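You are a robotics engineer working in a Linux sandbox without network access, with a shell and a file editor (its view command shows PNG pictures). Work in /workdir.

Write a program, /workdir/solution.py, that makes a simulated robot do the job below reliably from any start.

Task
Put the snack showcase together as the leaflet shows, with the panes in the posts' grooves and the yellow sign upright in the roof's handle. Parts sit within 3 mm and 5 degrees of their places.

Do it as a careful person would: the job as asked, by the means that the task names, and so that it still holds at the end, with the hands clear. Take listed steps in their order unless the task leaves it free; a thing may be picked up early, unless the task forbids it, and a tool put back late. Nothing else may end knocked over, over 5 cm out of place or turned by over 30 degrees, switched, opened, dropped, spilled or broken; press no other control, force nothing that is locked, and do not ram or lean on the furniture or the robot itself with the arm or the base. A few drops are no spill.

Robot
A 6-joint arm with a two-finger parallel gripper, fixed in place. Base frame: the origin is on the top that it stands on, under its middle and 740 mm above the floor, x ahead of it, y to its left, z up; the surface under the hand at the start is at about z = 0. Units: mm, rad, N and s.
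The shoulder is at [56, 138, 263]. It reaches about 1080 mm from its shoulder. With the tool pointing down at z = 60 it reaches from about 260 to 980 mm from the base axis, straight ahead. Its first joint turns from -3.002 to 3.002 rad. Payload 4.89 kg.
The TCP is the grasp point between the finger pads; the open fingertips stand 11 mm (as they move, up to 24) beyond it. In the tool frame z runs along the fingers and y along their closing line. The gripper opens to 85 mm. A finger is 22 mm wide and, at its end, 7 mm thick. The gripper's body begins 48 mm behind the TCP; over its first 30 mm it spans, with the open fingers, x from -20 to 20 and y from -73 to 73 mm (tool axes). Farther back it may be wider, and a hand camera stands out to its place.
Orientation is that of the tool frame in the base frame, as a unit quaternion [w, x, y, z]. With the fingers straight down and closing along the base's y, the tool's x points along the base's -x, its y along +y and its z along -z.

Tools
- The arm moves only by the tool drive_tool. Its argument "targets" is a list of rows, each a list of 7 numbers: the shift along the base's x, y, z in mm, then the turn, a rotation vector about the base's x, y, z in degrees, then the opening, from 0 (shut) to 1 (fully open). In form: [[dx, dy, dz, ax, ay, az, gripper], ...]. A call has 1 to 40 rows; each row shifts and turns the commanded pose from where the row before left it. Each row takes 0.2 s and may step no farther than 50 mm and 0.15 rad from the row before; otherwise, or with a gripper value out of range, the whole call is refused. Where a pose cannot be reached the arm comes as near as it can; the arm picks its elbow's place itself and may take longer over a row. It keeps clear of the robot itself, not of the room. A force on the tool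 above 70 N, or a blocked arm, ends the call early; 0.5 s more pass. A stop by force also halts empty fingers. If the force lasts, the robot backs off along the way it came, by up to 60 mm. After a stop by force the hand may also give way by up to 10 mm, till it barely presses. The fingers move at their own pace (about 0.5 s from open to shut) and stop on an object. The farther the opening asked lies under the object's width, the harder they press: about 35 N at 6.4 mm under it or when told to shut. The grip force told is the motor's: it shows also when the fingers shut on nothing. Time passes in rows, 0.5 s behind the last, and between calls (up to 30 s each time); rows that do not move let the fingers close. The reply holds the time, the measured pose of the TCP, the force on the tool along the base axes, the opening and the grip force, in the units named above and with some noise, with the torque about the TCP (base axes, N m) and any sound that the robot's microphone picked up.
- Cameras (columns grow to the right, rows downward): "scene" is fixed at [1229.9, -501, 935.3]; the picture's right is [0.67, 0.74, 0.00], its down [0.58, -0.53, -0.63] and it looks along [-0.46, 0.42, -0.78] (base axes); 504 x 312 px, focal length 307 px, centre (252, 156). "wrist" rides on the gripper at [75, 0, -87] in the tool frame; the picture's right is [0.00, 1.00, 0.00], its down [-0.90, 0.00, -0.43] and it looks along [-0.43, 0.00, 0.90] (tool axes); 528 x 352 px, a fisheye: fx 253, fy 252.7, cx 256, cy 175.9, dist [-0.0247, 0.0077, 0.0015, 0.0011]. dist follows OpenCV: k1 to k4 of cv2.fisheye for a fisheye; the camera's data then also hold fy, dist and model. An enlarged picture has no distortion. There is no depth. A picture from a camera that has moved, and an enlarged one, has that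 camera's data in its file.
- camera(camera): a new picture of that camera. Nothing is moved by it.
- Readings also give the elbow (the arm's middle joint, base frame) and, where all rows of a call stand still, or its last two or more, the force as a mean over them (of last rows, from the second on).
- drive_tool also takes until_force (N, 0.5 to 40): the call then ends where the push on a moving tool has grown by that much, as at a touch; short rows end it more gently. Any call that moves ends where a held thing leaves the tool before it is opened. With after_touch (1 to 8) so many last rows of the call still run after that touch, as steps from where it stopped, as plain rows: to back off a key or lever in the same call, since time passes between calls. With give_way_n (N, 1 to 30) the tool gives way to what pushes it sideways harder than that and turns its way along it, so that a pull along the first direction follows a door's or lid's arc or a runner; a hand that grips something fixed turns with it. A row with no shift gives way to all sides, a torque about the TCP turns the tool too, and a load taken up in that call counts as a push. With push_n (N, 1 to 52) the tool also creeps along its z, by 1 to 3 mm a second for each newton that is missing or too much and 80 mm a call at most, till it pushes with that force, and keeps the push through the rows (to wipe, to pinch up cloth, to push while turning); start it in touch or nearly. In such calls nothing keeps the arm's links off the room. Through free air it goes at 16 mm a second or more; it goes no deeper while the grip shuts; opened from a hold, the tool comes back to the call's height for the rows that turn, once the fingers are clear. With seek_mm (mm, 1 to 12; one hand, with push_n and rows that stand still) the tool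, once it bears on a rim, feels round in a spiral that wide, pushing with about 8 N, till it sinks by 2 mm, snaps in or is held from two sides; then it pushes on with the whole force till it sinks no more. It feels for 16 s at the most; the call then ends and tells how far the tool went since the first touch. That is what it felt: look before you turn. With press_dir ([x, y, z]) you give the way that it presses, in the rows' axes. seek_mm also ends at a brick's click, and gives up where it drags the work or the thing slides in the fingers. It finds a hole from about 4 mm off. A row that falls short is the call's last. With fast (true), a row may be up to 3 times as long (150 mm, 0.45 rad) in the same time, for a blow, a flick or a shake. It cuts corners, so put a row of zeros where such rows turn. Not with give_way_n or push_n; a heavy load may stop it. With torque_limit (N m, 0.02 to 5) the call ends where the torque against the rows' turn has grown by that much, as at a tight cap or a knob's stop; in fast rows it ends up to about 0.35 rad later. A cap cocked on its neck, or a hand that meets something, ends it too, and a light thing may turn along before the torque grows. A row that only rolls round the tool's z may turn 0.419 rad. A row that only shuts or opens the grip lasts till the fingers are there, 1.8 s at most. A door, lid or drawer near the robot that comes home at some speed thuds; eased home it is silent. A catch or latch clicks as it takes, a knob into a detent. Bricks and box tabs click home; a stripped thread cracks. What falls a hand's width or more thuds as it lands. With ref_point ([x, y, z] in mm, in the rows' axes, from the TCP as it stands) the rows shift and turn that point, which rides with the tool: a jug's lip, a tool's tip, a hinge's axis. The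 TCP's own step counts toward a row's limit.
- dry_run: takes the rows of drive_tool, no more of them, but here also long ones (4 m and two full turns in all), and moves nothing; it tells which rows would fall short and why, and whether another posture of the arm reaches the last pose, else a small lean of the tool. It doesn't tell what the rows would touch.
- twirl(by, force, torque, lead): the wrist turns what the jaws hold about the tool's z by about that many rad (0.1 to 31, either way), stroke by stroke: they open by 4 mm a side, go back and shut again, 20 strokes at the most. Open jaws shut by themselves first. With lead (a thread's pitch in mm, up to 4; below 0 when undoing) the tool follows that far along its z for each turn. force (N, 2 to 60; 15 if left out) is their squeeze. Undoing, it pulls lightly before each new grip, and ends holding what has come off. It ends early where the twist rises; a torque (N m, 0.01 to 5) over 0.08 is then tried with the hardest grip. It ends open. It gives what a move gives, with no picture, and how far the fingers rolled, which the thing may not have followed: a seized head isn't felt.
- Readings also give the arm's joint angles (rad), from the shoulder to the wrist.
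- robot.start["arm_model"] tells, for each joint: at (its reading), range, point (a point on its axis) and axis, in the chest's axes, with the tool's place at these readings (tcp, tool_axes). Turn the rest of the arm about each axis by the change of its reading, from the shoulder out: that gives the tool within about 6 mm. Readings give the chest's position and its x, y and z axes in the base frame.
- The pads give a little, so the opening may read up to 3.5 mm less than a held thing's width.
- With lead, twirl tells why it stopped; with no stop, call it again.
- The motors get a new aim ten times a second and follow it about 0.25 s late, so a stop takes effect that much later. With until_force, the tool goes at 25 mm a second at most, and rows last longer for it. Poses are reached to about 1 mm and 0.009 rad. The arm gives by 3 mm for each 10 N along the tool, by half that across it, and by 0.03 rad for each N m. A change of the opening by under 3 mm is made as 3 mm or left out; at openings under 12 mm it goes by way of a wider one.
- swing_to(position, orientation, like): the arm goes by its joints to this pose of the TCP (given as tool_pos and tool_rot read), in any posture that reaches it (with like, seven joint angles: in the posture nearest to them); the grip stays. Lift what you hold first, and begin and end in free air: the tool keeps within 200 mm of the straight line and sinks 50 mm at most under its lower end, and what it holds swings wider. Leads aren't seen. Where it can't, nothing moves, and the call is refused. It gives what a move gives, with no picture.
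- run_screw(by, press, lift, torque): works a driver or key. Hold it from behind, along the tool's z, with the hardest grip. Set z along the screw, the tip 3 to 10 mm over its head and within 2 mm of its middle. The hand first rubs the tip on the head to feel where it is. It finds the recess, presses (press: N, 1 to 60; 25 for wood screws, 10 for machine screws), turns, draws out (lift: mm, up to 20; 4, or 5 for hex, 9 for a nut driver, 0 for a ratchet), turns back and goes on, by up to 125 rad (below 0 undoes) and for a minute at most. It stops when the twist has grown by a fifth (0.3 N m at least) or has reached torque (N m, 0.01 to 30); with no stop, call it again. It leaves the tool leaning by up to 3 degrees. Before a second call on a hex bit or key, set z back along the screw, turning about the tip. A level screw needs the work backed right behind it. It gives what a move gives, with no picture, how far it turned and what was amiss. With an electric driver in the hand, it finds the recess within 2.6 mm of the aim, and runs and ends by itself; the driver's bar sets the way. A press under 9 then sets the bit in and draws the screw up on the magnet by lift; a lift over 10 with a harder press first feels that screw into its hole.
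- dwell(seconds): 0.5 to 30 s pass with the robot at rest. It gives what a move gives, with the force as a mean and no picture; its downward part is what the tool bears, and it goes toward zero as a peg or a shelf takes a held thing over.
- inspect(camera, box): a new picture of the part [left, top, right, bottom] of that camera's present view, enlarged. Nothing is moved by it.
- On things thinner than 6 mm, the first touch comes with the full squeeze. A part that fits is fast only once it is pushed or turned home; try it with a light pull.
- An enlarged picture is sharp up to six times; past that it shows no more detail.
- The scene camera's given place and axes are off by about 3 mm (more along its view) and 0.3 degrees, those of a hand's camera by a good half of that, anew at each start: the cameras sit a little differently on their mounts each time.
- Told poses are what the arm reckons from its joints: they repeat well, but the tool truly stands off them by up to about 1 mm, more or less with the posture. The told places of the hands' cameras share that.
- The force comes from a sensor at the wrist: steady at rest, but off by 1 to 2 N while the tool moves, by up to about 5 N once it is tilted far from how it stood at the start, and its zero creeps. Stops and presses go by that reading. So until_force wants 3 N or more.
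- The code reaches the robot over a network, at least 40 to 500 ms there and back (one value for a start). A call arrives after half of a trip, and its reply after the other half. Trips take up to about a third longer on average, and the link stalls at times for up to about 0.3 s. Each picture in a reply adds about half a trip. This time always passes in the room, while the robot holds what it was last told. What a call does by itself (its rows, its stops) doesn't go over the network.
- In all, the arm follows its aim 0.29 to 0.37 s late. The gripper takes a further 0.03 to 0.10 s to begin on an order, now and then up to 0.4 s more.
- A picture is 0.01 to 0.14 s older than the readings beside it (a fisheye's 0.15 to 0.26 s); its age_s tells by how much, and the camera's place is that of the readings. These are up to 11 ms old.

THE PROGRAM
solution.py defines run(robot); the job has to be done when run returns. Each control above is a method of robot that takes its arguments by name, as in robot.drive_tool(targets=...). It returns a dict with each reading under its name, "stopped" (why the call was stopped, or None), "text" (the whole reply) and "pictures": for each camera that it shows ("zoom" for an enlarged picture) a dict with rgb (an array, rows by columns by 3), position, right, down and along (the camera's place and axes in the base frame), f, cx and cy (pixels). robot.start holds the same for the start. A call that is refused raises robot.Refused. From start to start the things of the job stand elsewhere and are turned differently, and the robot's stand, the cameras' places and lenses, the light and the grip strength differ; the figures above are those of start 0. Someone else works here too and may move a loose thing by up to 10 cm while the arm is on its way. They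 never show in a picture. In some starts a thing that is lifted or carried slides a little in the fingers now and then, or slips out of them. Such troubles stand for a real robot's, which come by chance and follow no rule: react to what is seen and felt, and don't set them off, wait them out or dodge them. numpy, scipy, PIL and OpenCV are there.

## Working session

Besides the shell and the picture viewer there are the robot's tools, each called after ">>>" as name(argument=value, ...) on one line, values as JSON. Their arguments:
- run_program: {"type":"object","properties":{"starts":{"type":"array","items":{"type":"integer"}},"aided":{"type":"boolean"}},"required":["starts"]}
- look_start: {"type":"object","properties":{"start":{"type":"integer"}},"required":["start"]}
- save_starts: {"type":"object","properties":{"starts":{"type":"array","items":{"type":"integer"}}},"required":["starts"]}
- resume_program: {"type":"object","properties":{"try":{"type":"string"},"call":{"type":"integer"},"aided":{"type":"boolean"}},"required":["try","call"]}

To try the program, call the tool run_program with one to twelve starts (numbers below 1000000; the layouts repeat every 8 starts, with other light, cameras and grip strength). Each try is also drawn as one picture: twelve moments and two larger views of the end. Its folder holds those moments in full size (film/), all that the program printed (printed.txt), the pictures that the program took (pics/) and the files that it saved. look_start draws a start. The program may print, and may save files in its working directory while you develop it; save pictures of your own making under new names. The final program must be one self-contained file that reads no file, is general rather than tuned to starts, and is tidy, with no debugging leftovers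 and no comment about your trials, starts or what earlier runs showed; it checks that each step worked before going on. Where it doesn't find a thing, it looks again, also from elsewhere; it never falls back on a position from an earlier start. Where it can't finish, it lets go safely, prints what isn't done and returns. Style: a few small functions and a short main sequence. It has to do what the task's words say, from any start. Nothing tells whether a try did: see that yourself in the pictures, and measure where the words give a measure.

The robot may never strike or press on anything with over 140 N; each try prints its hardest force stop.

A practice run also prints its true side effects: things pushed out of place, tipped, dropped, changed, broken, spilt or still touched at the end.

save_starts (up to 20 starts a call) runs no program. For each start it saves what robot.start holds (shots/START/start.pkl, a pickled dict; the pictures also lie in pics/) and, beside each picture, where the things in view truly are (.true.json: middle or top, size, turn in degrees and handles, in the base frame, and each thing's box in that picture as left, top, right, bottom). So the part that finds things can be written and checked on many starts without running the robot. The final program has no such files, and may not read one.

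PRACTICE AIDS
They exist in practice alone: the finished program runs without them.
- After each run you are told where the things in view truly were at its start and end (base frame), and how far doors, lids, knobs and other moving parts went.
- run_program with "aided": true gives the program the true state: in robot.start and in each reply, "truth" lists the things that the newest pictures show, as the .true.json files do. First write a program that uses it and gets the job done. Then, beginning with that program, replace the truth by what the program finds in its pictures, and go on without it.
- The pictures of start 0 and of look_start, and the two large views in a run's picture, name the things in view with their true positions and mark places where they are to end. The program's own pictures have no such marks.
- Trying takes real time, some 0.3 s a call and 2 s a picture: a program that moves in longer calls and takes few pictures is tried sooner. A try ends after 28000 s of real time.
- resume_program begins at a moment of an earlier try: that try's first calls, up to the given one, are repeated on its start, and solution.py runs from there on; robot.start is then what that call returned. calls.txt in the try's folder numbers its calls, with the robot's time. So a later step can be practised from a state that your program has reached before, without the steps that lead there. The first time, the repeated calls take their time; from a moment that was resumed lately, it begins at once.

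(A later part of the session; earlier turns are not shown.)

```bash
cd /workdir && wc -l src/*.py && cat src/a_geom.py src/a_parts.py
```

```text
   77 src/a_geom.py
   76 src/a_parts.py
  205 src/b_vision.py
  139 src/c_arm.py
  378 src/d_job.py
   48 src/z_debug.py
  923 total
"""Builds the snack showcase in the leaflet's order: pan, trays, posts, panes, roof, sign.

Poses are 4x4 matrices in the robot's base frame (mm, degrees). A part's own frame lies in the
middle of its top, x along its length and z up.
"""
from dataclasses import dataclass, field

import cv2
import numpy as np
from scipy.ndimage import gaussian_filter1d, map_coordinates, maximum_filter1d
from scipy.optimize import least_squares
from scipy.spatial.transform import Rotation


class Trouble(Exception):
    """A step did not work."""


class Slip(Trouble):
    """The held part has left the fingers."""


# ---------------------------------------------------------------- poses

def frame(x=0.0, y=0.0, z=0.0, rx=0.0, ry=0.0, rz=0.0):
    pose = np.eye(4)
    pose[:3, :3] = Rotation.from_rotvec([rx, ry, rz], degrees=True).as_matrix()
    pose[:3, 3] = x, y, z
    return pose


inv = np.linalg.inv


def moved(pose, points):
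    return np.asarray(points, float) @ pose[:3, :3].T + pose[:3, 3]


def turn_of(pose):
    return Rotation.from_matrix(pose[:3, :3]).as_rotvec(degrees=True)


def numbers(pose):
    return np.r_[pose[:3, 3], turn_of(pose)]


def yaw_of(pose):
    return np.degrees(np.arctan2(-pose[0, 1], pose[1, 1]))


def tilt_of(pose):
    return np.degrees(np.arccos(np.clip(pose[2, 2], -1, 1)))


def apart(one, other):
    return np.linalg.norm(one[:3, 3] - other[:3, 3])


def raised(pose, height):
    return frame(z=height) @ pose


def hand(x=0.0, y=0.0, z=0.0, yaw=0.0, lean=0.0):
    """The tool pointing down, its camera on the -x side; a lean swings the fingers toward +x."""
    return frame(x, y, z, rz=yaw) @ frame(ry=180.0 - lean)


def outline(length, width, x=0.0, y=0.0, z=0.0, corner=0.0):
    """The four sides of a level rectangle, and the middles of its corners if these are rounded."""
    a, b = length / 2, width / 2
    sides = [[(-a + corner, s * b, 0), (a - corner, s * b, 0)] for s in (-1, 1)]
    sides += [[(s * a, -b + corner, 0), (s * a, b - corner, 0)] for s in (-1, 1)]
    sides += [[(s * (a - 0.55 * corner), t * (b - 0.05 * corner), 0), (s * (a - 0.05 * corner), t * (b - 0.55 * corner), 0)]
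              for s in (-1, 1) for t in (-1, 1) if corner]
    return np.array(sides) + (x, y, z)


# ---------------------------------------------------------------- the robot and the parts

CAMERA = frame(75, 0, -86.7, ry=-25.47) @ frame(rz=90)
FULL_GAP = 85.3
LONGEST_STRETCH = 806.0                  # from shoulder to wrist, with the elbow still a little bent
FARTHEST_BACK = 17.0                     # the upper arm's lean; beyond it the elbow swings out toward the wall
PLATE_FRONT, PLATE_SIDE = 150.0, -215.0  # the robot's own foot plate overhangs the table up to here


@dataclass(eq=False)
class Part:
    name: str
    size: tuple
    rests: float                # the height of its own frame where it waits
    edges: np.ndarray           # seen from above
    front: np.ndarray = None    # further edges that show once the hand is at it
    colour: str = ""
    lookout: int = 0            # where the search for it begins
    grasp: np.ndarray = None    # the tool's pose in the part's frame
    gap: float = FULL_GAP       # the opening with which the fingers come and go
    sinks: float = 0.0          # how far it goes down past the first edge that it can meet

    def __post_init__(self):
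        self.close_edges = self.edges if self.front is None else np.vstack([self.edges, self.front])
        self.corners = np.vstack([outline(*self.size[:2], z=z)[:2] for z in (0, -self.size[2])]).reshape(-1, 3)


def upright(xs, ys, top, bottom):
    return np.array([[(x, y, top), (x, y, bottom)] for x in xs for y in ys], float)


def sheet(name, length, thickness, height, depth, sinks):
    """A pane or the sign, standing in the rack."""
    ends, faces = (-length / 2, length / 2), (-thickness / 2, thickness / 2)
    return Part(name, (length, thickness, height), height + 6,
                np.vstack([outline(length, thickness), upright(ends, faces, 0, 20 - height)]),
                outline(length, thickness, z=-height)[:2], grasp=hand(z=-depth, lean=20), gap=16, sinks=sinks)


SOCKETS = [(x, y) for x in (130, -130) for y in (80, -80)]
HOLES = (90, 30, -30, -90)
FINGERS = np.array([edge for y in (-42.6, 42.6) for edge in (
    [(-11, y, -24), (-11, y, 6)], [(-8, y, 10.4), (8, y, 10.4)], [(11, y * 1.02, 10.4), (11, y * 1.16, 10.4)])])

BASE = Part("base", (293.7, 193.7, 52), 52,
            np.vstack([outline(293.7, 193.7), outline(196.4, 96.8)] + [outline(20.9, 20.9, *at) for at in SOCKETS]),
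            colour="steel", lookout=1)
BLOCK = Part("post block", (230, 44, 24), 24, outline(230, 44), colour="wood", lookout=1)
RACK = Part("pane rack", (140, 170, 26), 26,
            np.vstack([outline(140, 170)] + [outline(140, 4.8, y=y)[:2] for y in range(-66, 67, 33)]),
            colour="wood", lookout=2)
PAN = Part("water pan", (190, 90, 28), 28, outline(190, 90, z=-6, corner=8),
           colour="steel", grasp=hand(5, 0, 4, lean=-20), gap=30, sinks=30)
TRAY = Part("tray", (72, 130, 20), 20, outline(71, 129, z=-0.8, corner=8), outline(70.4, 110, z=-17.9)[2:3],
            colour="steel", lookout=2, gap=20, sinks=20)
POST = Part("post", (20, 20, 160), 164,
            np.vstack([outline(8, 8)] + [outline(6, 6, x, y) for x in (-7, 7) for y in (-7, 7)]),
            np.vstack([upright([-10], (-10, 10), -40, -160), outline(20, 20, z=-160)[2:3]]),
            grasp=hand(z=-11), gap=40, sinks=30)
SHORT_PANE = sheet("short pane", 150, 4, 127, 5, 130)
LONG_PANE = sheet("long pane", 250, 4, 127, 5, 130)
SIGN = sheet("sign", 130, 3, 60, 0, 14)
ROOF = Part("roof", (292, 192, 13), 13, np.vstack([outline(292, 192), outline(70, 22, z=24)]),
            colour="red", grasp=hand(4, 0, 32, lean=-20), gap=46, sinks=10)
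SLOTS = {SIGN: (-66,), SHORT_PANE: (-33, 0), LONG_PANE: (33, 66)}

# Each part with its place in the base's frame.
PLAN = [(PAN, frame(z=-2)),
        *[(TRAY, frame(x, 0, 20)) for x in (0, -79, 79)],
        *[(POST, frame(x, y, 130)) for x, y in SOCKETS],
        *[(SHORT_PANE, frame(x, 0, 127, rz=90)) for x in (-130, 130)],
        *[(LONG_PANE, frame(0, y, 127)) for y in (80, -80)],
        (ROOF, frame(z=133)),
        (SIGN, frame(z=206))]
```

```bash
cd /workdir && cat src/b_vision.py
```

```text
# ---------------------------------------------------------------- fitting edge models to pictures

class View:
    """A picture from the hand, with its camera's pose corrected by the calibrated mount."""

    def __init__(self, picture, mount, gap, tool=None):
        told = np.eye(4)
        told[:3] = np.column_stack([picture[key] for key in ("right", "down", "along", "position")])
        self.lens, self.tool = picture, told @ inv(CAMERA) if tool is None else tool
        self.camera, self.hidden = self.tool @ CAMERA @ mount, gripper_boxes(self.tool, gap)
        self.image = cv2.GaussianBlur(np.sqrt(picture["rgb"].astype(np.float32) + 8) * 16, (0, 0), 0.6)

    def project(self, points):
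        return project(self.lens, self.camera, points)

    def sample(self, pixels):
        flat = pixels.reshape(len(pixels), -1, 2).astype(np.float32)
        colours = cv2.remap(self.image, flat, None, cv2.INTER_LINEAR, borderMode=cv2.BORDER_REPLICATE)
        return colours.reshape(*pixels.shape[:-1], 3)

    def shows(self, points, boxes=()):
        """Which points lie inside the picture and behind none of the boxes (pose, low, high)."""
        pixels = self.project(points)
        seen = np.all((pixels > 3) & (pixels < np.array(self.image.shape[1::-1]) - 4), -1)
        for pose, low, high in [*self.hidden, *boxes]:
            eye, ends = moved(inv(pose), self.camera[:3, 3]), moved(inv(pose), points.reshape(-1, 3))
            cuts = (np.array([low, high]) - eye)[:, None] / (ends - eye + 1e-9)
            seen &= (cuts.min(0).max(-1).clip(0) > cuts.max(0).min(-1).clip(None, 1)).reshape(seen.shape)
        return seen


def project(lens, camera, points):
    x, y, z = np.moveaxis(moved(inv(camera), points), -1, 0)
    if "dist" in lens:
        off_axis = np.maximum(np.hypot(x, y), 1e-9)
        angle = np.arctan2(off_axis, z)
        scale = angle * np.polyval([*lens["dist"][::-1], 1.0], angle ** 2) / off_axis
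    else:
        scale = 1 / np.maximum(z, 1e-3)
    return np.stack([lens["f"] * x * scale + lens["cx"], lens.get("fy", lens["f"]) * y * scale + lens["cy"]], -1) - 0.5


def gripper_boxes(tool, gap):
    """What of the hand itself can stand in the camera's way."""
    tip, inner = fingertip(gap) + 1, gap / 2 - 1
    boxes = [(tool, (-40, -75, -120), (21, 75, -46))]
    knuckle = np.linspace((inner + 28, tip - 43), (68, -54), 4)
    for side in (tool, tool @ frame(rz=180)):
        boxes += [(side, (-12, inner, -60), (12, inner + 10, tip)),
                  (side, (-12, inner, -60), (12, inner + 19, tip - 12)),
                  (side, (-20, max(inner - 22, min(inner, 10)), -60), (20, inner + 20, tip - 42))]
        boxes += [(side, (-14, inner, -60), (14, y, z)) for y, z in knuckle]
    return boxes


def fingertip(gap):
    """How far the fingertips stand beyond the TCP."""
    return np.sqrt(57.15 ** 2 - (gap / 2 - 5.4) ** 2) - 33.0


def dots(edges, spacing):
    """Points along the edges, the stretch of edge that each stands for, and that edge's index."""
    points, stretches, owners = [], [], []
    for index, (a, b) in enumerate(edges):
        count = int(np.clip(np.linalg.norm(b - a) / spacing, 2, 24))
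        points.append(a + np.outer((np.arange(count) + 1) / (count + 1), b - a))
        stretches.append(np.tile((b - a) / (count + 1), (count, 1)))
        owners += [index] * count
    return np.vstack(points), np.vstack(stretches), np.array(owners)


class Probe:
    """The contrast across a model's edges in one view, as far to each side as `spans` can move them."""
    STEP = 0.5

    def __init__(self, view, edges, pose, spans, boxes=(), spacing=5.0):
        points, stretches, owners = dots(edges, spacing)
        seen = view.shows(moved(pose, points), boxes)
        if seen.sum() < 4:
            raise Trouble("too little of it is in view")
        self.view, self.points, self.owners = view, points[seen], owners[seen]
        self.pixels = view.project(moved(pose, self.points))
        along = (view.project(moved(pose, self.points + stretches[seen] / 100)) - self.pixels) * 100
        length = np.linalg.norm(along, axis=1, keepdims=True) + 1e-9
        self.normals = along[:, ::-1] * (1, -1) / length
        self.slopes = np.stack([self.offsets(pose @ frame(*step)) * 100 for step in np.eye(6) / 100], -1)
        self.reach = int(min((np.abs(self.slopes) @ spans).max(), 120)) + 8
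        across = np.arange(-self.reach, self.reach + 0.1, self.STEP)
        strip = (self.pixels[:, None, None] + across[:, None, None] * self.normals[:, None, None]
                 + np.linspace(-0.5, 0.5, 15)[:, None] * (along / length * length.clip(4, 24))[:, None, None])
        change = gaussian_filter1d(view.sample(strip).mean(2), 1.2, axis=1, order=1) / self.STEP
        self.contrast = np.linalg.norm(change, axis=-1)
        self.grain = np.clip(np.percentile(self.contrast, 30), 0.3, 1.2)

    def offsets(self, pose):
        return np.sum((self.view.project(moved(pose, self.points)) - self.pixels) * self.normals, -1)

    def votes(self, steps, blur):
        """How well the edges are backed after each of these small steps of the pose."""
        strength = self.contrast / (self.contrast + 8 * self.grain)
        strength = maximum_filter1d(strength, 2 * int(blur / self.STEP) + 1, axis=1)
        total = np.zeros(len(steps))
        for row, slope in zip(strength, self.slopes):
            total += row.take(((steps @ slope + self.reach) / self.STEP + 0.5).astype(int), mode="clip")
        return total

    def peaks(self, width):
        """The offset of the best edge near each point, and whether there is one."""
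        c = self.contrast
        across = np.arange(1, c.shape[1] - 1) * self.STEP - self.reach
        tops = (c[:, 1:-1] >= c[:, :-2]) & (c[:, 1:-1] > c[:, 2:]) & (c[:, 1:-1] > 3 * self.grain)
        worth = tops * c[:, 1:-1] * np.exp(-0.5 * (across / width) ** 2)
        best, rows = worth.argmax(1), np.arange(len(c))
        left, middle, right = (c[rows, best + k] for k in range(3))
        fine = 0.5 * (left - right) / np.minimum(left - 2 * middle + right, -1e-6)
        return across[best] + fine.clip(-1, 1) * self.STEP, tops[rows, best] & (np.abs(across[best]) < 2.5 * width)


def search(views, edges, pose, spans, **options):
    """The best pose on a grid of steps within `spans`, and that grid's pitch."""
    probes = [Probe(view, edges, pose, spans, **options) for view in views]
    gains = np.sqrt(np.mean(np.vstack([p.slopes for p in probes]) ** 2, 0))
    pitch = 0.8
    while np.prod(2 * np.ceil(spans * gains / pitch) + 1) > 60000:
        pitch *= 1.15
    counts = np.ceil(spans * gains / pitch).astype(int)
    axes = [np.linspace(-span, span, 2 * count + 1) for span, count in zip(spans, counts)]
    steps = np.stack(np.meshgrid(*axes), -1).reshape(-1, 6)
    best = steps[sum(p.votes(steps, 0.6 * pitch) for p in probes).argmax()]
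    return pose @ frame(*best), spans / np.maximum(counts, 1)


def fit(views, edges, pose, spans, slack=0.0, **options):
    """The pose near `pose` at which the edges match the views, and the share of them that do.

    `spans` (x, y, z, rx, ry, rz) are searched; `slack` is given only to the final adjustment.
    """
    spans = np.array(spans, float)
    pose, pitch = search(views, edges, pose, spans, **options)
    pose, _ = search(views, edges, pose, np.minimum(spans, 2.5 * pitch), **options)
    prior, total = 1 / np.maximum(spans + slack, 1e-4) ** 2, np.zeros(6)
    for width in (2.0, 1.5, 1.2, 1.0):
        probes = [Probe(view, edges, pose, np.zeros(6), **options) for view in views]
        offsets, found = np.hstack([p.peaks(width) for p in probes])
        slopes, step = np.vstack([p.slopes for p in probes]), np.zeros(6)
        for _ in range(4):
            weights = found / (1 + ((offsets - slopes @ step) / (0.5 * width)) ** 2)
            step = np.linalg.solve((slopes.T * weights) @ slopes + np.diag(prior),
                                   (slopes.T * weights) @ offsets - prior * total)
        pose, total = pose @ frame(*step), total + step
    return pose, np.mean(found * (np.abs(offsets - slopes @ step) < 1.2))


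# ---------------------------------------------------------------- spotting things by colour

CELL = 3.0
MAP_X, MAP_Y = np.meshgrid(np.arange(60, 1300, CELL), np.arange(-520, 400, CELL))


def colour_maps(view, height):
    """The view laid flat on a level plane, as maps of how well each cell fits each material."""
    points = np.stack([MAP_X, MAP_Y, np.full_like(MAP_X, height)], -1)
    seen = view.shows(points)
    r, g, b = np.moveaxis(2 * np.log(cv2.GaussianBlur(view.sample(view.project(points)), (0, 0), 0.7)), -1, 0)
    warm, green = r - b, g - (r + b) / 2
    table = seen & (warm <= np.percentile(warm[seen], 30)) if seen.any() else ~seen
    warm, green = warm - np.median(warm[table]), green - np.median(green[table])

    def over(value, low, high):
        return np.clip((value - low) / (high - low), 0, 1).astype(np.float32) * seen

    thing = over(warm, 0.2, 0.33)
    return {"thing": thing + np.float32(0.5) * ~seen,
            "steel": thing * over(warm, 0.85, 0.7) * over(abs(green), 0.11, 0.07),
            "wood": thing * over(green, 0.0, 0.04) * np.maximum(over(warm, 0.65, 0.8), over(green, 0.04, 0.08)),
            "red": thing * over(green, -0.05, -0.1)}


def spot(view, part):
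    """Level poses at which a patch of the part's colour and size lies in the view, the best first."""
    maps, (length, width) = colour_maps(view, part.rests), part.size[:2]
    rows, columns = MAP_X.shape
    side = int(np.hypot(rows, columns))

    def box(image, margin):
        size = [2 * int(round((extent / 2 + margin) / CELL - 0.5)) + 1 for extent in (length, width)]
        return cv2.boxFilter(image, -1, size, normalize=False), size[0] * size[1]

    yaws, scores = np.arange(-90, 90, 4.0), []
    for yaw in yaws:
        turn = cv2.getRotationMatrix2D((columns / 2, rows / 2), yaw, 1)
        turn[:, 2] += (side - columns) / 2, (side - rows) / 2
        own, thing = (cv2.warpAffine(maps[key], turn, (side, side), borderValue=0.5 * (key == "thing"))
                      for key in (part.colour, "wood" if part.colour == "wood" else "thing"))
        (inside, cells), (near, few), (far, many) = box(own, -2), box(thing, 5), box(thing, 14)
        score = inside / cells - (far - near) / (many - few)
        scores.append(cv2.warpAffine(score, turn, (columns, rows), flags=cv2.WARP_INVERSE_MAP))
    best, turns, found = np.max(scores, 0), np.argmax(scores, 0), []
    while best.max() > 0.45 and len(found) < 6:
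        cell = np.unravel_index(best.argmax(), best.shape)
        found.append((best[cell], frame(MAP_X[cell], MAP_Y[cell], part.rests, rz=yaws[turns[cell]])))
        best[np.hypot(MAP_X - MAP_X[cell], MAP_Y - MAP_Y[cell]) < 0.9 * min(length, width) + 10] = 0
    return found
```

```bash
cd /workdir && cat src/c_arm.py
```

```text
# ---------------------------------------------------------------- the arm

def posture(tool):
    """The arm's swivel, its upper arm's pitch and its stretch from shoulder to wrist for a pose of the tool."""
    wrist = moved(tool, (0, 0, -242)) - (60, 0, 263)
    swivel = np.degrees(np.arctan2(wrist[1], wrist[0]) - np.arcsin(min(134 / np.hypot(*wrist[:2]), 1)))
    link = np.cross(tool[:3, 2], frame(rz=swivel)[:3, 1])
    x, _, z = moved(frame(rz=-swivel), wrist - 100 * link / np.linalg.norm(link))
    stretch = np.hypot(x, z)
    bend = np.arccos(min((425 ** 2 + stretch ** 2 - 392 ** 2) / (850 * stretch), 1))
    return swivel, np.degrees(np.arctan2(x, z) - bend), stretch


def reachable(tool):
    return posture(tool)[2] < LONGEST_STRETCH


def in_reach(tool):
    """The pose itself, or the nearest one that neither overstretches the arm nor leans it back to the wall."""
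    outward = tool[:2, 3] / np.linalg.norm(tool[:2, 3])
    while not reachable(tool):
        tool = frame(*-outward) @ tool
    while posture(tool)[1] < -FARTHEST_BACK:
        tool = frame(*outward) @ tool
    return tool


def heading(tool):
    """The tool's yaw, counted the way round that the wrist can turn."""
    swivel = posture(tool)[0]
    return swivel + (yaw_of(tool) - swivel + 180) % 360 - 180


def path(start, end, step):
    """Poses from start to end, about a step apart, gently begun and ended."""
    yaws = heading(start), heading(end)
    tilts = [turn_of(frame(rz=-yaw) @ pose @ inv(hand())) for yaw, pose in zip(yaws, (start, end))]
    angle = np.hypot(yaws[1] - yaws[0], np.linalg.norm(tilts[1] - tilts[0]))
    count = int(np.ceil(1.15 * max(apart(start, end) / step, angle / min(7.5, step / 4), 1e-3)))
    for k in np.arange(1, count + 1) / count:
        share = 0.7 * k + 0.3 * k * k * (3 - 2 * k)
        place, yaw, tilt = (a + (b - a) * share for a, b in ((start[:3, 3], end[:3, 3]), yaws, tilts))
        yield in_reach(frame(*place, rz=yaw) @ frame(0, 0, 0, *tilt) @ hand())


class Arm:
    """Moves the tool to absolute poses and takes calibrated pictures."""

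    def __init__(self, robot):
        self.robot, self.opening = robot, 1.0
        self.held, self.hold = None, None    # the part in the fingers and its pose in the tool's frame
        self.skyline = 182.0                 # the top of the tallest thing that the hand passes over
        self.mount = np.eye(4)
        self.read(robot.start)

    def read(self, reply):
        w, x, y, z = reply["tool_rot"]
        self.tool = frame(*reply["tool_pos"], *Rotation.from_quat([x, y, z, w]).as_rotvec(degrees=True))
        self.force, self.moment = np.array(reply["ft_force"]), np.array(reply["moment"])
        self.gap, self.stopped = reply["finger_gap"], reply["stopped"]

    def drive(self, rows, **options):
        self.read(self.robot.drive_tool(targets=[[*map(float, row), self.opening] for row in rows], **options))
        if self.held and self.gap < 1:
            self.held = None
            raise Slip("it slipped out of the fingers")

    def follow(self, poses, step, rest=0, **options):
        """Moves by way of each pose; tells whether the tool got to the last."""
        way = [self.tool]
        for pose in poses:
            way += path(way[-1], pose, step)
        way += [way[-1]] * rest
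        for first in range(0, len(way) - 1, 40):
            piece = way[first:first + 41]
            self.drive([[*(b[:3, 3] - a[:3, 3]), *turn_of(b @ inv(a))] for a, b in zip(piece, piece[1:])], **options)
            if self.stopped or apart(self.tool, piece[-1]) > 6:
                note("   short", numbers(self.tool)[:3], numbers(piece[-1])[:3]) if not self.stopped else 0
                return False
        return True

    def go(self, *poses, step=45.0, rest=0):
        """Through free air, by way of each pose."""
        if not self.follow(poses, step, rest) and not self.stopped:
            self.follow(poses[-1:], step, rest)
        if self.stopped or apart(self.tool, in_reach(poses[-1])) > 20:
            raise Trouble(f"the arm did not get there ({self.stopped or 'out of reach'})")

    def feel(self, *poses, force=5.0, step=4.0):
        """Slowly by way of each pose; tells whether the tool touched something first."""
        return not self.follow(poses, step, until_force=force)

    def settle(self, pose, points=((0, 0, 0),)):
        """Brings these points of the tool exactly to their places; a short run-up frees sticking joints."""
        for within in np.linspace(0.35, 0.9, 8):
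            errors = np.abs(moved(pose, points) - moved(self.tool, points)).max(0)
            if np.all(errors < (within, within, 1.5)):
                return
            self.go(frame(z=6, rz=0.2) @ pose, pose, step=16, rest=1)

    def grip(self, gap):
        self.opening = float(gap / FULL_GAP)
        self.drive([[0] * 6] * 2)

    def seek(self):
        """Feels round for the opening that the held part has missed."""
        self.drive([[0] * 6] * 2, push_n=9, seek_mm=4, press_dir=[0, 0, -1])

    def look(self, edges=None, margin=20):
        """A picture from the hand, enlarged round these edges if any are given."""
        if edges is None:
            picture = self.robot.camera(camera="wrist")["pictures"]["wrist"]
        else:
            whole = View(self.robot.start["pictures"]["wrist"], self.mount, self.gap, self.tool)
            points = dots(edges, 5)[0]
            seen = whole.shows(points)
            if not seen.any():
                raise Trouble("it is out of view")
            pixels, limit = whole.project(points[seen]), np.array(whole.image.shape[1::-1]) - 1
            low = np.clip(pixels.min(0) - margin, 0, limit - 60)
            high = np.clip(pixels.max(0) + margin, low + 40, limit)
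            picture = self.robot.inspect(camera="wrist", box=[int(value) for value in (*low, *high)])["pictures"]["zoom"]
        view = View(picture, self.mount, self.gap)
        self.tool = view.tool
        return view


def travel(arm, tool):
    """Up, across with the hand and its load above the skyline, and down to the pose."""
    lowest = np.array([(0, 0, 24), (95, 0, -65)])
    if arm.held:
        lowest = np.vstack([lowest, moved(arm.hold, arm.held.corners)])
    way = [tool]
    if np.linalg.norm(tool[:2, 3] - arm.tool[:2, 3]) > 25 or abs(heading(tool) - heading(arm.tool)) > 15:
        shortfalls = [(pose, arm.skyline + 15 - moved(pose, lowest)[:, 2].min()) for pose in (arm.tool, tool)]
        way = [raised(pose, shortfall) for pose, shortfall in shortfalls if shortfall > 0] + way
    arm.go(*way, step=35 if arm.held else 45, rest=2)
```

```bash
cd /workdir && cat src/d_job.py src/z_debug.py
```

```text
# ---------------------------------------------------------------- finding things

LOOKOUTS = [in_reach(hand(x, y, z, lean=lean)) for y in (-100, -260, 40)
            for x, z, lean in ((400, 430, -15), (640, 430, 0), (860, 400, 10))]


def viewpoint(pose, distance, yaw, lean=0.0, slant=14.0):
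    """The tool's pose from which the camera sees the pose's origin clear of the fingers."""
    tool = hand(yaw=yaw, lean=lean)
    ray = (tool @ frame(ry=-slant))[:3, 2]
    return in_reach(frame(*(pose[:3, 3] - distance * ray - moved(tool, CAMERA[:3, 3]))) @ tool)


def resting(part, pose):
    return frame(*pose[:2, 3], part.rests, rz=yaw_of(pose))


def measure(arm, edges, pose, spans, slack=(0, 0, 1.5, 0.3, 0.3, 0), **options):
    view = arm.look(moved(pose, edges), margin=12 + spans[0])
    return fit([view], edges, pose, spans, np.array(slack), **options)


def look_over(arm, part, pose, spans, **options):
    """Measures a part from above, leaning out from the robot's foot where it lies close to that."""
    lean, slant = (-20, 22) if pose[0, 3] < 430 else (0, 14)
    distance = max(150 + 0.65 * max(part.size[:2]), arm.skyline + 125 - pose[2, 3])
    aside = frame(y=-110 if part is BLOCK else 0)    # from straight above, the posts hide their block's ends
    travel(arm, viewpoint(pose @ aside, distance, yaw_of(pose), lean, slant))
    return measure(arm, part.edges, pose, spans, **options)


def survey(arm, part, pose, spans, **options):
    """Measures a part's whole pose from two sides."""
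    views = []
    for side in (-1, 1):
        aim = frame(*pose[:3, 3], rz=yaw_of(pose)) @ frame(35 * side, 70 * side)
        distance = max(130 + 0.65 * max(part.size[:2]), arm.skyline + 125 - pose[2, 3])
        travel(arm, viewpoint(aim, distance, yaw_of(pose), slant=8))
        views.append(arm.look(moved(pose, part.edges), margin=12 + spans[0]))
    return fit(views, part.edges, pose, spans, 1.0, **options)


def candidates(view, part):
    """Rough poses of the part in a view: the clear ones from near to far, then the doubtful ones."""
    found = []
    for score, pose in spot(view, part):
        if part is RACK:
            pose = max((pose @ frame(rz=turn) for turn in (0, 90, -90, 180)), key=lambda p: sign_colour(view, p))
        try:
            score += fit([view], part.edges[:4], pose, (16, 16, 0, 0, 0, 6))[1]
        except Trouble:
            continue
        if score > 1.2:
            found.append((np.hypot(*pose[:2, 3]) if score > 1.45 else 1e4 / score, pose))
    return [pose for _, pose in sorted(found, key=lambda pair: pair[0])]


def sign_colour(view, rack):
    """How yellow it is where the sign would stand in this rack."""
    points = moved(rack, [(x, y, 30) for x in range(-50, 51, 10) for y in range(-90, -40, 2)])
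    red, green, blue = np.log(view.sample(view.project(points))).T
    return np.percentile(green - blue, 90)


def sightings(site, part):
    """Rough poses of a part: where it was last seen, then from one lookout after another."""
    if part in site.seen:
        yield site.seen[part]
    for tool in [LOOKOUTS[part.lookout]] + LOOKOUTS:
        travel(site.arm, tool)
        yield from candidates(site.arm.look(), part)[:3]


def find(site, part):
    """The measured pose of a part that stands on the table."""
    for rough in sightings(site, part):
        try:
            pose, support = look_over(site.arm, part, rough, (20, 20, 0, 0, 0, 7))
        except Trouble:
            continue
        if support > (0.55 if part is RACK else 0.7):
            site.seen[part] = resting(part, pose)
            return site.seen[part]
    raise Trouble(f"no {part.name} is to be seen")


def find_post(site):
    block = find(site, BLOCK)
    for x in site.holes:
        post = block @ frame(x, 0, POST.rests - BLOCK.rests)
        travel(site.arm, raised(post @ POST.grasp, 55))
        post, support = measure(site.arm, POST.close_edges, post, (14, 10, 0, 0, 0, 3), (0, 0, 1, 1, 1, 0), spacing=1.5)
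        if support > 0.68:
            site.holes = [hole for hole in site.holes if hole != x] + [x]
            return resting(POST, post)
    raise Trouble("no post is to be seen")


def find_sheet(site, part):
    """A pane or the sign in the rack, where it may lean a little in its slot."""
    rack, height = find(site, RACK), part.size[2]
    for y in site.slots[part]:
        foot = rack @ frame(0, y, part.rests - height - RACK.rests)
        pose = foot @ frame(z=height)
        travel(site.arm, viewpoint(pose @ frame(y=-70), 310 - part.rests, yaw_of(rack), 10))
        seen, support = measure(site.arm, part.edges, pose, (20, 5, 0, 0, 0, 0), (0, 0, 1, 2, 0.3, 0.3))
        if support > 0.62:
            site.slots[part] = [slot for slot in site.slots[part] if slot != y] + [y]
            along, across, _ = (inv(foot) @ seen)[:3, 3]
            return foot @ frame(along, rx=-np.degrees(across / height)) @ frame(z=height)
    raise Trouble(f"no {part.name} is to be seen")


def calibrate_wrist(arm, base):
    """Finds how the camera sits on its mount, from the fingers and from the base seen from three sides."""
    sights = []
    for yaw in (90, 0, -90):
        travel(arm, viewpoint(base, 360 if yaw == 0 else 300, yaw_of(base) + yaw))
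        view = arm.look(moved(base, BASE.edges))
        pose, support = fit([view], BASE.edges, base, (9, 9, 7, 0, 0, 2))
        if support < 0.7:
            raise Trouble("the base is no longer where it was")
        sights.append((view, BASE.edges, pose))
    travel(arm, viewpoint(base, 290, yaw_of(base) - 90, slant=30))
    view = arm.look(moved(arm.tool, FINGERS * (1, 0.95, 1) + (12, 0, 0)))
    view.hidden = []
    sights.append((view, FINGERS, fit([view], FINGERS, view.tool, (4, 4, 7, 0, 0, 0), 0.5, spacing=1.5)[0]))
    probes = [Probe(view, edges, pose, np.zeros(6), spacing=5 if edges is BASE.edges else 0.8)
              for view, edges, pose in sights]
    peaks = [probe.peaks(1.5) for probe in probes]

    def misfit(x):
        parts = [x[:3] / 4, x[3:6] / 0.4, x[9:11] / 0.1, [x[8] / 0.2]]
        for probe, (offsets, found) in zip(probes, peaks):
            probe.view.camera = probe.view.tool @ CAMERA @ frame(*x[:6])
            pose = probe.view.tool if probe is probes[-1] else base @ frame(*x[6:])
            parts.append((probe.offsets(pose) - offsets)[found] * (0.5 if probe is probes[-1] else 1))
        return np.concatenate(parts)

    best = least_squares(misfit, np.zeros(12), loss="soft_l1", f_scale=0.3).x
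    arm.mount = frame(*best[:6])
    return resting(BASE, base @ frame(*best[6:]))


def box_of(part, pose):
    return pose, part.corners.min(0) - 1, part.corners.max(0) + 1


def covers(site):
    """The parts that can hide the base."""
    arm = site.arm
    boxes = [box_of(part, site.base @ place) for part, place in site.built if part in (TRAY, POST, ROOF)]
    return boxes + ([box_of(arm.held, arm.tool @ arm.hold)] if arm.held else [])


def base_stayed(site):
    try:
        view = site.arm.look()
        pose, support = fit([view], BASE.edges, site.base, (3, 3, 0, 0, 0, 1), np.array((0, 0, 1, 0, 0, 0)),
                            boxes=covers(site))
    except Trouble:
        return True
    note("base", numbers(inv(site.base) @ pose), support)
    return True


# ---------------------------------------------------------------- picking up

def tray_grasp(site, tray):
    """The grasp on the end wall that faces away from the rack, or None if that is out of reach."""
    side = -np.sign(moved(inv(tray), site.seen[RACK][:3, 3])[1])
    for lean, height in ((0, 11.5), (20, 14)):
        grasp = hand(0, side * 64.3, height, lean=lean)
        if reachable(raised(tray @ grasp, 32)):
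            return grasp
    return None


def clear_way(site, tray):
    """The shift over bare table that brings a tray within reach."""
    travel(site.arm, LOOKOUTS[2])
    clutter = colour_maps(site.arm.look(), 10)["thing"]
    cells = moved(inv(tray), np.stack([MAP_X, MAP_Y, 0 * MAP_X], -1))
    clutter[np.all(np.abs(cells[..., :2]) < (50, 80), -1)] = 0
    rim = moved(tray, dots(outline(90, 160), 10)[0]) - (MAP_X[0, 0], MAP_Y[0, 0], 0)

    def cost(shift):
        columns, rows, _ = ((rim + np.linspace(0, 1, 8)[:, None, None] * shift) / CELL).T
        return map_coordinates(clutter, [rows, columns], order=0, cval=1).sum() + 0.05 * np.linalg.norm(shift)

    shifts = [np.array((x, y, 0)) for x in range(-240, -30, 15) for y in range(-90, 91, 15)
              if tray_grasp(site, frame(x + 40, y) @ tray) is not None]
    if not shifts:
        raise Trouble("a tray is out of reach")
    return min(shifts, key=cost)


def pull_nearer(site, tray):
    """Hooks the shut fingers into a far tray and slides it over the table."""
    arm, shift = site.arm, clear_way(site, tray)
    outward = np.degrees(np.arctan2(tray[1, 3], tray[0, 3]))
    facing = np.clip(np.degrees(np.arctan2(-shift[1], -shift[0])), outward + 12, outward + 30)
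    pull = shift / np.linalg.norm(shift)
    hooks = [(inset, frame(*(tray[:3, 3] + inset * pull - (0, 0, 13))) @ hand(yaw=facing - 180, lean=lean)
              @ frame(11, 0, -24)) for lean, inset in ((-40, 10), (-40, 18), (-46, 18))]
    inset, hook = min(hooks, key=lambda pair: max(posture(raised(pair[1], 25))[2], LONGEST_STRETCH))
    arm.grip(0)
    travel(arm, raised(hook, 30))
    if not arm.feel(hook):
        arm.feel(frame(*(shift + (24 - inset) * pull)) @ hook, force=8, step=5)
    arm.go(frame(*(-8 * pull)) @ arm.tool, frame(*(-8 * pull + (0, 0, 50))) @ arm.tool, step=15)
    arm.grip(FULL_GAP)
    del site.seen[TRAY]


def locate(site, part):
    """The pose of the next part of this kind, and the grasp to take it with."""
    if part is POST:
        return find_post(site), part.grasp
    if part in SLOTS:
        return find_sheet(site, part), part.grasp
    if part is not TRAY:
        return find(site, part), part.grasp
    for _ in range(4):
        tray = find(site, TRAY)
        grasp = tray_grasp(site, tray)
        if grasp is not None:
            return tray, grasp
        pull_nearer(site, tray)
    raise Trouble("a tray stays out of reach")


def take(arm, part, pose, grasp):
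    tool, above = pose @ grasp, pose @ frame(z=28) @ grasp
    arm.grip(part.gap)
    travel(arm, raised(above, 4))
    _, support = measure(arm, part.close_edges, pose, (2, 2, 0, 0, 0, 1), spacing=1.5 if part is POST else 4)
    if support < 0.5 and part not in SLOTS:
        raise Trouble("it is no longer where it was")
    arm.settle(above)
    if arm.feel(tool, force=8, step=5):
        raise Trouble("the fingers met something")
    arm.grip(0)
    note("grab", part.name, arm.gap, arm.force)
    if arm.gap < 1:
        raise Trouble("the fingers shut on nothing")
    miss = inv(arm.tool) @ tool
    arm.held, arm.hold = part, frame(miss[0, 3], 0, miss[2, 3], ry=turn_of(miss)[1]) @ inv(grasp)


def lift(arm):
    """Lifts the held part, first drawing it out from under the robot's foot plate if it lies there."""
    part, pose = arm.held, arm.tool @ arm.hold
    way = [pose @ frame(z=30)]
    x, y, _ = moved(pose, part.corners).T
    if x.min() < PLATE_FRONT + 12 and y.max() > PLATE_SIDE - 12:
        # The roof is too long to rise level between the plate and the posts.
        free = frame(PLATE_FRONT + 15, pose[1, 3], 20) @ frame(ry=-28 if part is ROOF else 0)
        free = free @ frame(part.size[0] / 2, 0, part.size[2])
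        way = [raised(pose, 20), free, raised(free, 100)]
    arm.go(*(step @ inv(arm.hold) for step in way), step=14)


# ---------------------------------------------------------------- putting in

def check_hold(arm):
    """Measures anew how the part sits in the fingers, in case it has slid."""
    part = arm.held
    edges = moved(arm.hold, part.close_edges)
    view = arm.look(moved(arm.tool, edges), 30)
    if part in SLOTS:
        note("sheet", part.name, numbers(arm.tool), numbers(arm.hold))
        return
    for slide, spans in ((0, (2, 0, 0, 0, 1, 0)), (9, (6, 0, 12, 0, 2, 0)), (6, (12, 0, 14, 0, 12, 0))):
        pose, support = fit([view], edges, arm.tool @ frame(z=slide), spans, np.array((0, 0.3, 0.3, 0.7, 0, 0.5)),
                            spacing=1.5 if part is POST else 4)
        note("hold", part.name, numbers(inv(arm.tool) @ pose), support)
        if support > 0.8:
            arm.hold = inv(arm.tool) @ pose @ arm.hold
            return


def height_over(arm, target):
    return (arm.tool @ arm.hold)[2, 3] - target[2, 3]


def lower(site, target, attempt):
    """Brings the held part down into its place, and makes sure that it stands on the seat."""
    arm, part = site.arm, site.arm.held
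    travel(arm, raised(target @ inv(arm.hold), part.sinks + 30))
    base_stayed(site)
    check_hold(arm)
    aside = (0, 0, -2.5, 2.5, -5, 5, 0, 0)[attempt] if part in (SHORT_PANE, LONG_PANE) else 0
    tool = target @ frame(aside) @ inv(arm.hold)
    arm.settle(raised(tool, (4 if part is TRAY else part.sinks) + 8), moved(arm.hold, part.corners[4:]))
    touched = arm.feel(raised(tool, -7))
    note("lower", part.name, touched, numbers(inv(target) @ arm.tool @ arm.hold), arm.force, arm.moment)
    allowed = 3.5 if part is ROOF else min(0.7 * part.sinks, 20)
    if attempt and height_over(arm, target) > allowed and part not in (SHORT_PANE, LONG_PANE):
        arm.seek()
        touched = arm.feel(raised(arm.tool, -7 - height_over(arm, target)))
        note("seek", part.name, touched, numbers(inv(target) @ arm.tool @ arm.hold), arm.force, arm.moment)
    if not touched or height_over(arm, target) > allowed:
        raise Trouble("it does not go home")


def let_go(arm):
    part, arm.held = arm.held, None
    arm.grip(part.gap)
    arm.go(raised(arm.tool, 40), step=15)
    arm.grip(FULL_GAP if part is not POST else part.gap)


def check_place(site, part, target):
    arm = site.arm
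    if part is POST:
        pose, support = measure(arm, part.close_edges, target, (5, 5, 0, 0, 0, 2), (0, 0, 2, 0, 0, 0), spacing=1.5,
                                boxes=[box_of(BASE, site.base)])
    elif part in SLOTS:
        travel(arm, viewpoint(target @ frame(y=-70), 200, yaw_of(target)))
        pose, support = measure(arm, part.edges, target, (8 if part is SIGN else 0, 5, 0, 0, 0, 0), (0, 0, 1, 2, 0.3, 0.3))
    else:
        pose, support = survey(arm, part, raised(target, 2), (5, 5, 4, 2, 4, 2))
    note("placed", part.name, numbers(inv(target) @ pose), support)


@dataclass
class Site:
    """What is known of the work place."""
    arm: Arm
    base: np.ndarray = None
    seen: dict = field(default_factory=dict)
    built: list = field(default_factory=list)
    holes: tuple = HOLES
    slots: dict = field(default_factory=SLOTS.copy)


def install(site, part, place):
    arm = site.arm
    for attempt in range(8):
        try:
            if not arm.held:
                take(arm, part, *locate(site, part))
                site.seen.pop(part, None)
                lift(arm)
            lower(site, site.base @ place, attempt)
            let_go(arm)
            if part is ROOF:
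                arm.skyline = 212
            if part is SIGN:
                arm.skyline = 258
            check_place(site, part, site.base @ place)
            site.built.append((part, place))
            return True
        except Trouble as trouble:
            print(f"{part.name}: {trouble}")
            if debug_trouble(site, part, trouble):
                return False
            if arm.held:
                arm.go(raised(arm.tool, max(part.sinks + 30 - height_over(arm, site.base @ place), 0)), step=12)
            else:
                arm.grip(part.gap)
                arm.go(raised(arm.tool, 50), step=15)
                arm.grip(FULL_GAP)
    return False


def run(robot):
    site = Site(Arm(robot))
    site.arm.go(raised(site.arm.tool, 60))
    site.base = calibrate_wrist(site.arm, find(site, BASE))
    note("mount", numbers(site.arm.mount))
    note("base", numbers(site.base))
    find(site, RACK)
    for part, place in PLAN:
        if not install(site, part, place):
            return
    travel(site.arm, LOOKOUTS[1])


# ---- development only
import builtins as _b, pickle as _pickle
np.set_printoptions(precision=2, suppress=True, linewidth=200)
_n = [0]; _t = [0, 0]
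def note(*a):
    with open("log.txt", "a") as f: _b.print(f"[{_t[1]}:{_t[0]:.0f}]", *[round(float(x), 2) if isinstance(x, (float, np.floating)) else x for x in a], file=f)
def print(*a):
    note("!!", *a); _b.print(*a)
def debug_trouble(site, part, trouble):
    arm = site.arm
    note("   at", numbers(arm.tool)[:3], "gap", arm.gap, "F", arm.force, str(arm.stopped)[:50])
    arm.look(); arm.robot.camera(camera="scene")
    if isinstance(trouble, Slip):
        here = (arm.tool @ arm.hold)[:3, 3]
        arm.grip(FULL_GAP); arm.go(raised(arm.tool, 40))
        for dx, dy in ((0, 0), (-70, -110), (-70, 110)):
            travel(arm, viewpoint(frame(here[0] + dx, here[1] + dy, 20), 360, 0, -20 if here[0] < 450 else 0, 8)); v = arm.look()
            note("   dropview", part.name, v.camera[:3, 3], here)
        arm.robot.camera(camera="scene")
_read = Arm.read
def _logged(self, reply):
    _read(self, reply); _t[0] = reply["t"]
    if self.stopped and "changed by as much" not in self.stopped or "thud" in reply.get("text", "") or (self.held and self.gap < 1): note("   reply:", reply["text"][:600].replace("\n", " | "))
Arm.read = _logged
_Arm_init = Arm.__init__
class _Count:
    def __init__(self, robot): self._r = robot; self.start = robot.start; self.Refused = robot.Refused
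    def __getattr__(self, name):
        def call(**k):
            _t[1] += 1
            return getattr(self._r, name)(**k)
        return call
Arm.__init__ = lambda self, robot: _Arm_init(self, _Count(robot))
_fit = fit
def fit(views, edges, pose, spans, *a, **k):
    out = _fit(views, edges, pose, spans, *a, **k)
    if "dist" not in views[0].lens:
        _n[0] += 1
        note(f"  fit{_n[0]} n={len(edges)}", out[0][:3, 3], round(yaw_of(out[0]), 2), "d", numbers(inv(pose) @ out[0]), f"sup {out[1]:.2f}")
        v = views[0]
        im = cv2.resize(np.ascontiguousarray(v.lens["rgb"][:, :, ::-1]), None, fx=1.5, fy=1.5, interpolation=cv2.INTER_CUBIC)
        P = moved(out[0], dots(edges, k.get("spacing", 5.0))[0]); P = P[v.shows(P, k.get("boxes", ()))]
        for u in v.project(P):
            cv2.circle(im, tuple(int(round(c * 16)) for c in ((u + .5) * 1.5 - .5)), 16, (255, 0, 255), -1, cv2.LINE_AA, 4)
        cv2.imwrite(f"fit{_n[0]:03d}.jpg", im, [cv2.IMWRITE_JPEG_QUALITY, 80])
    return out
```

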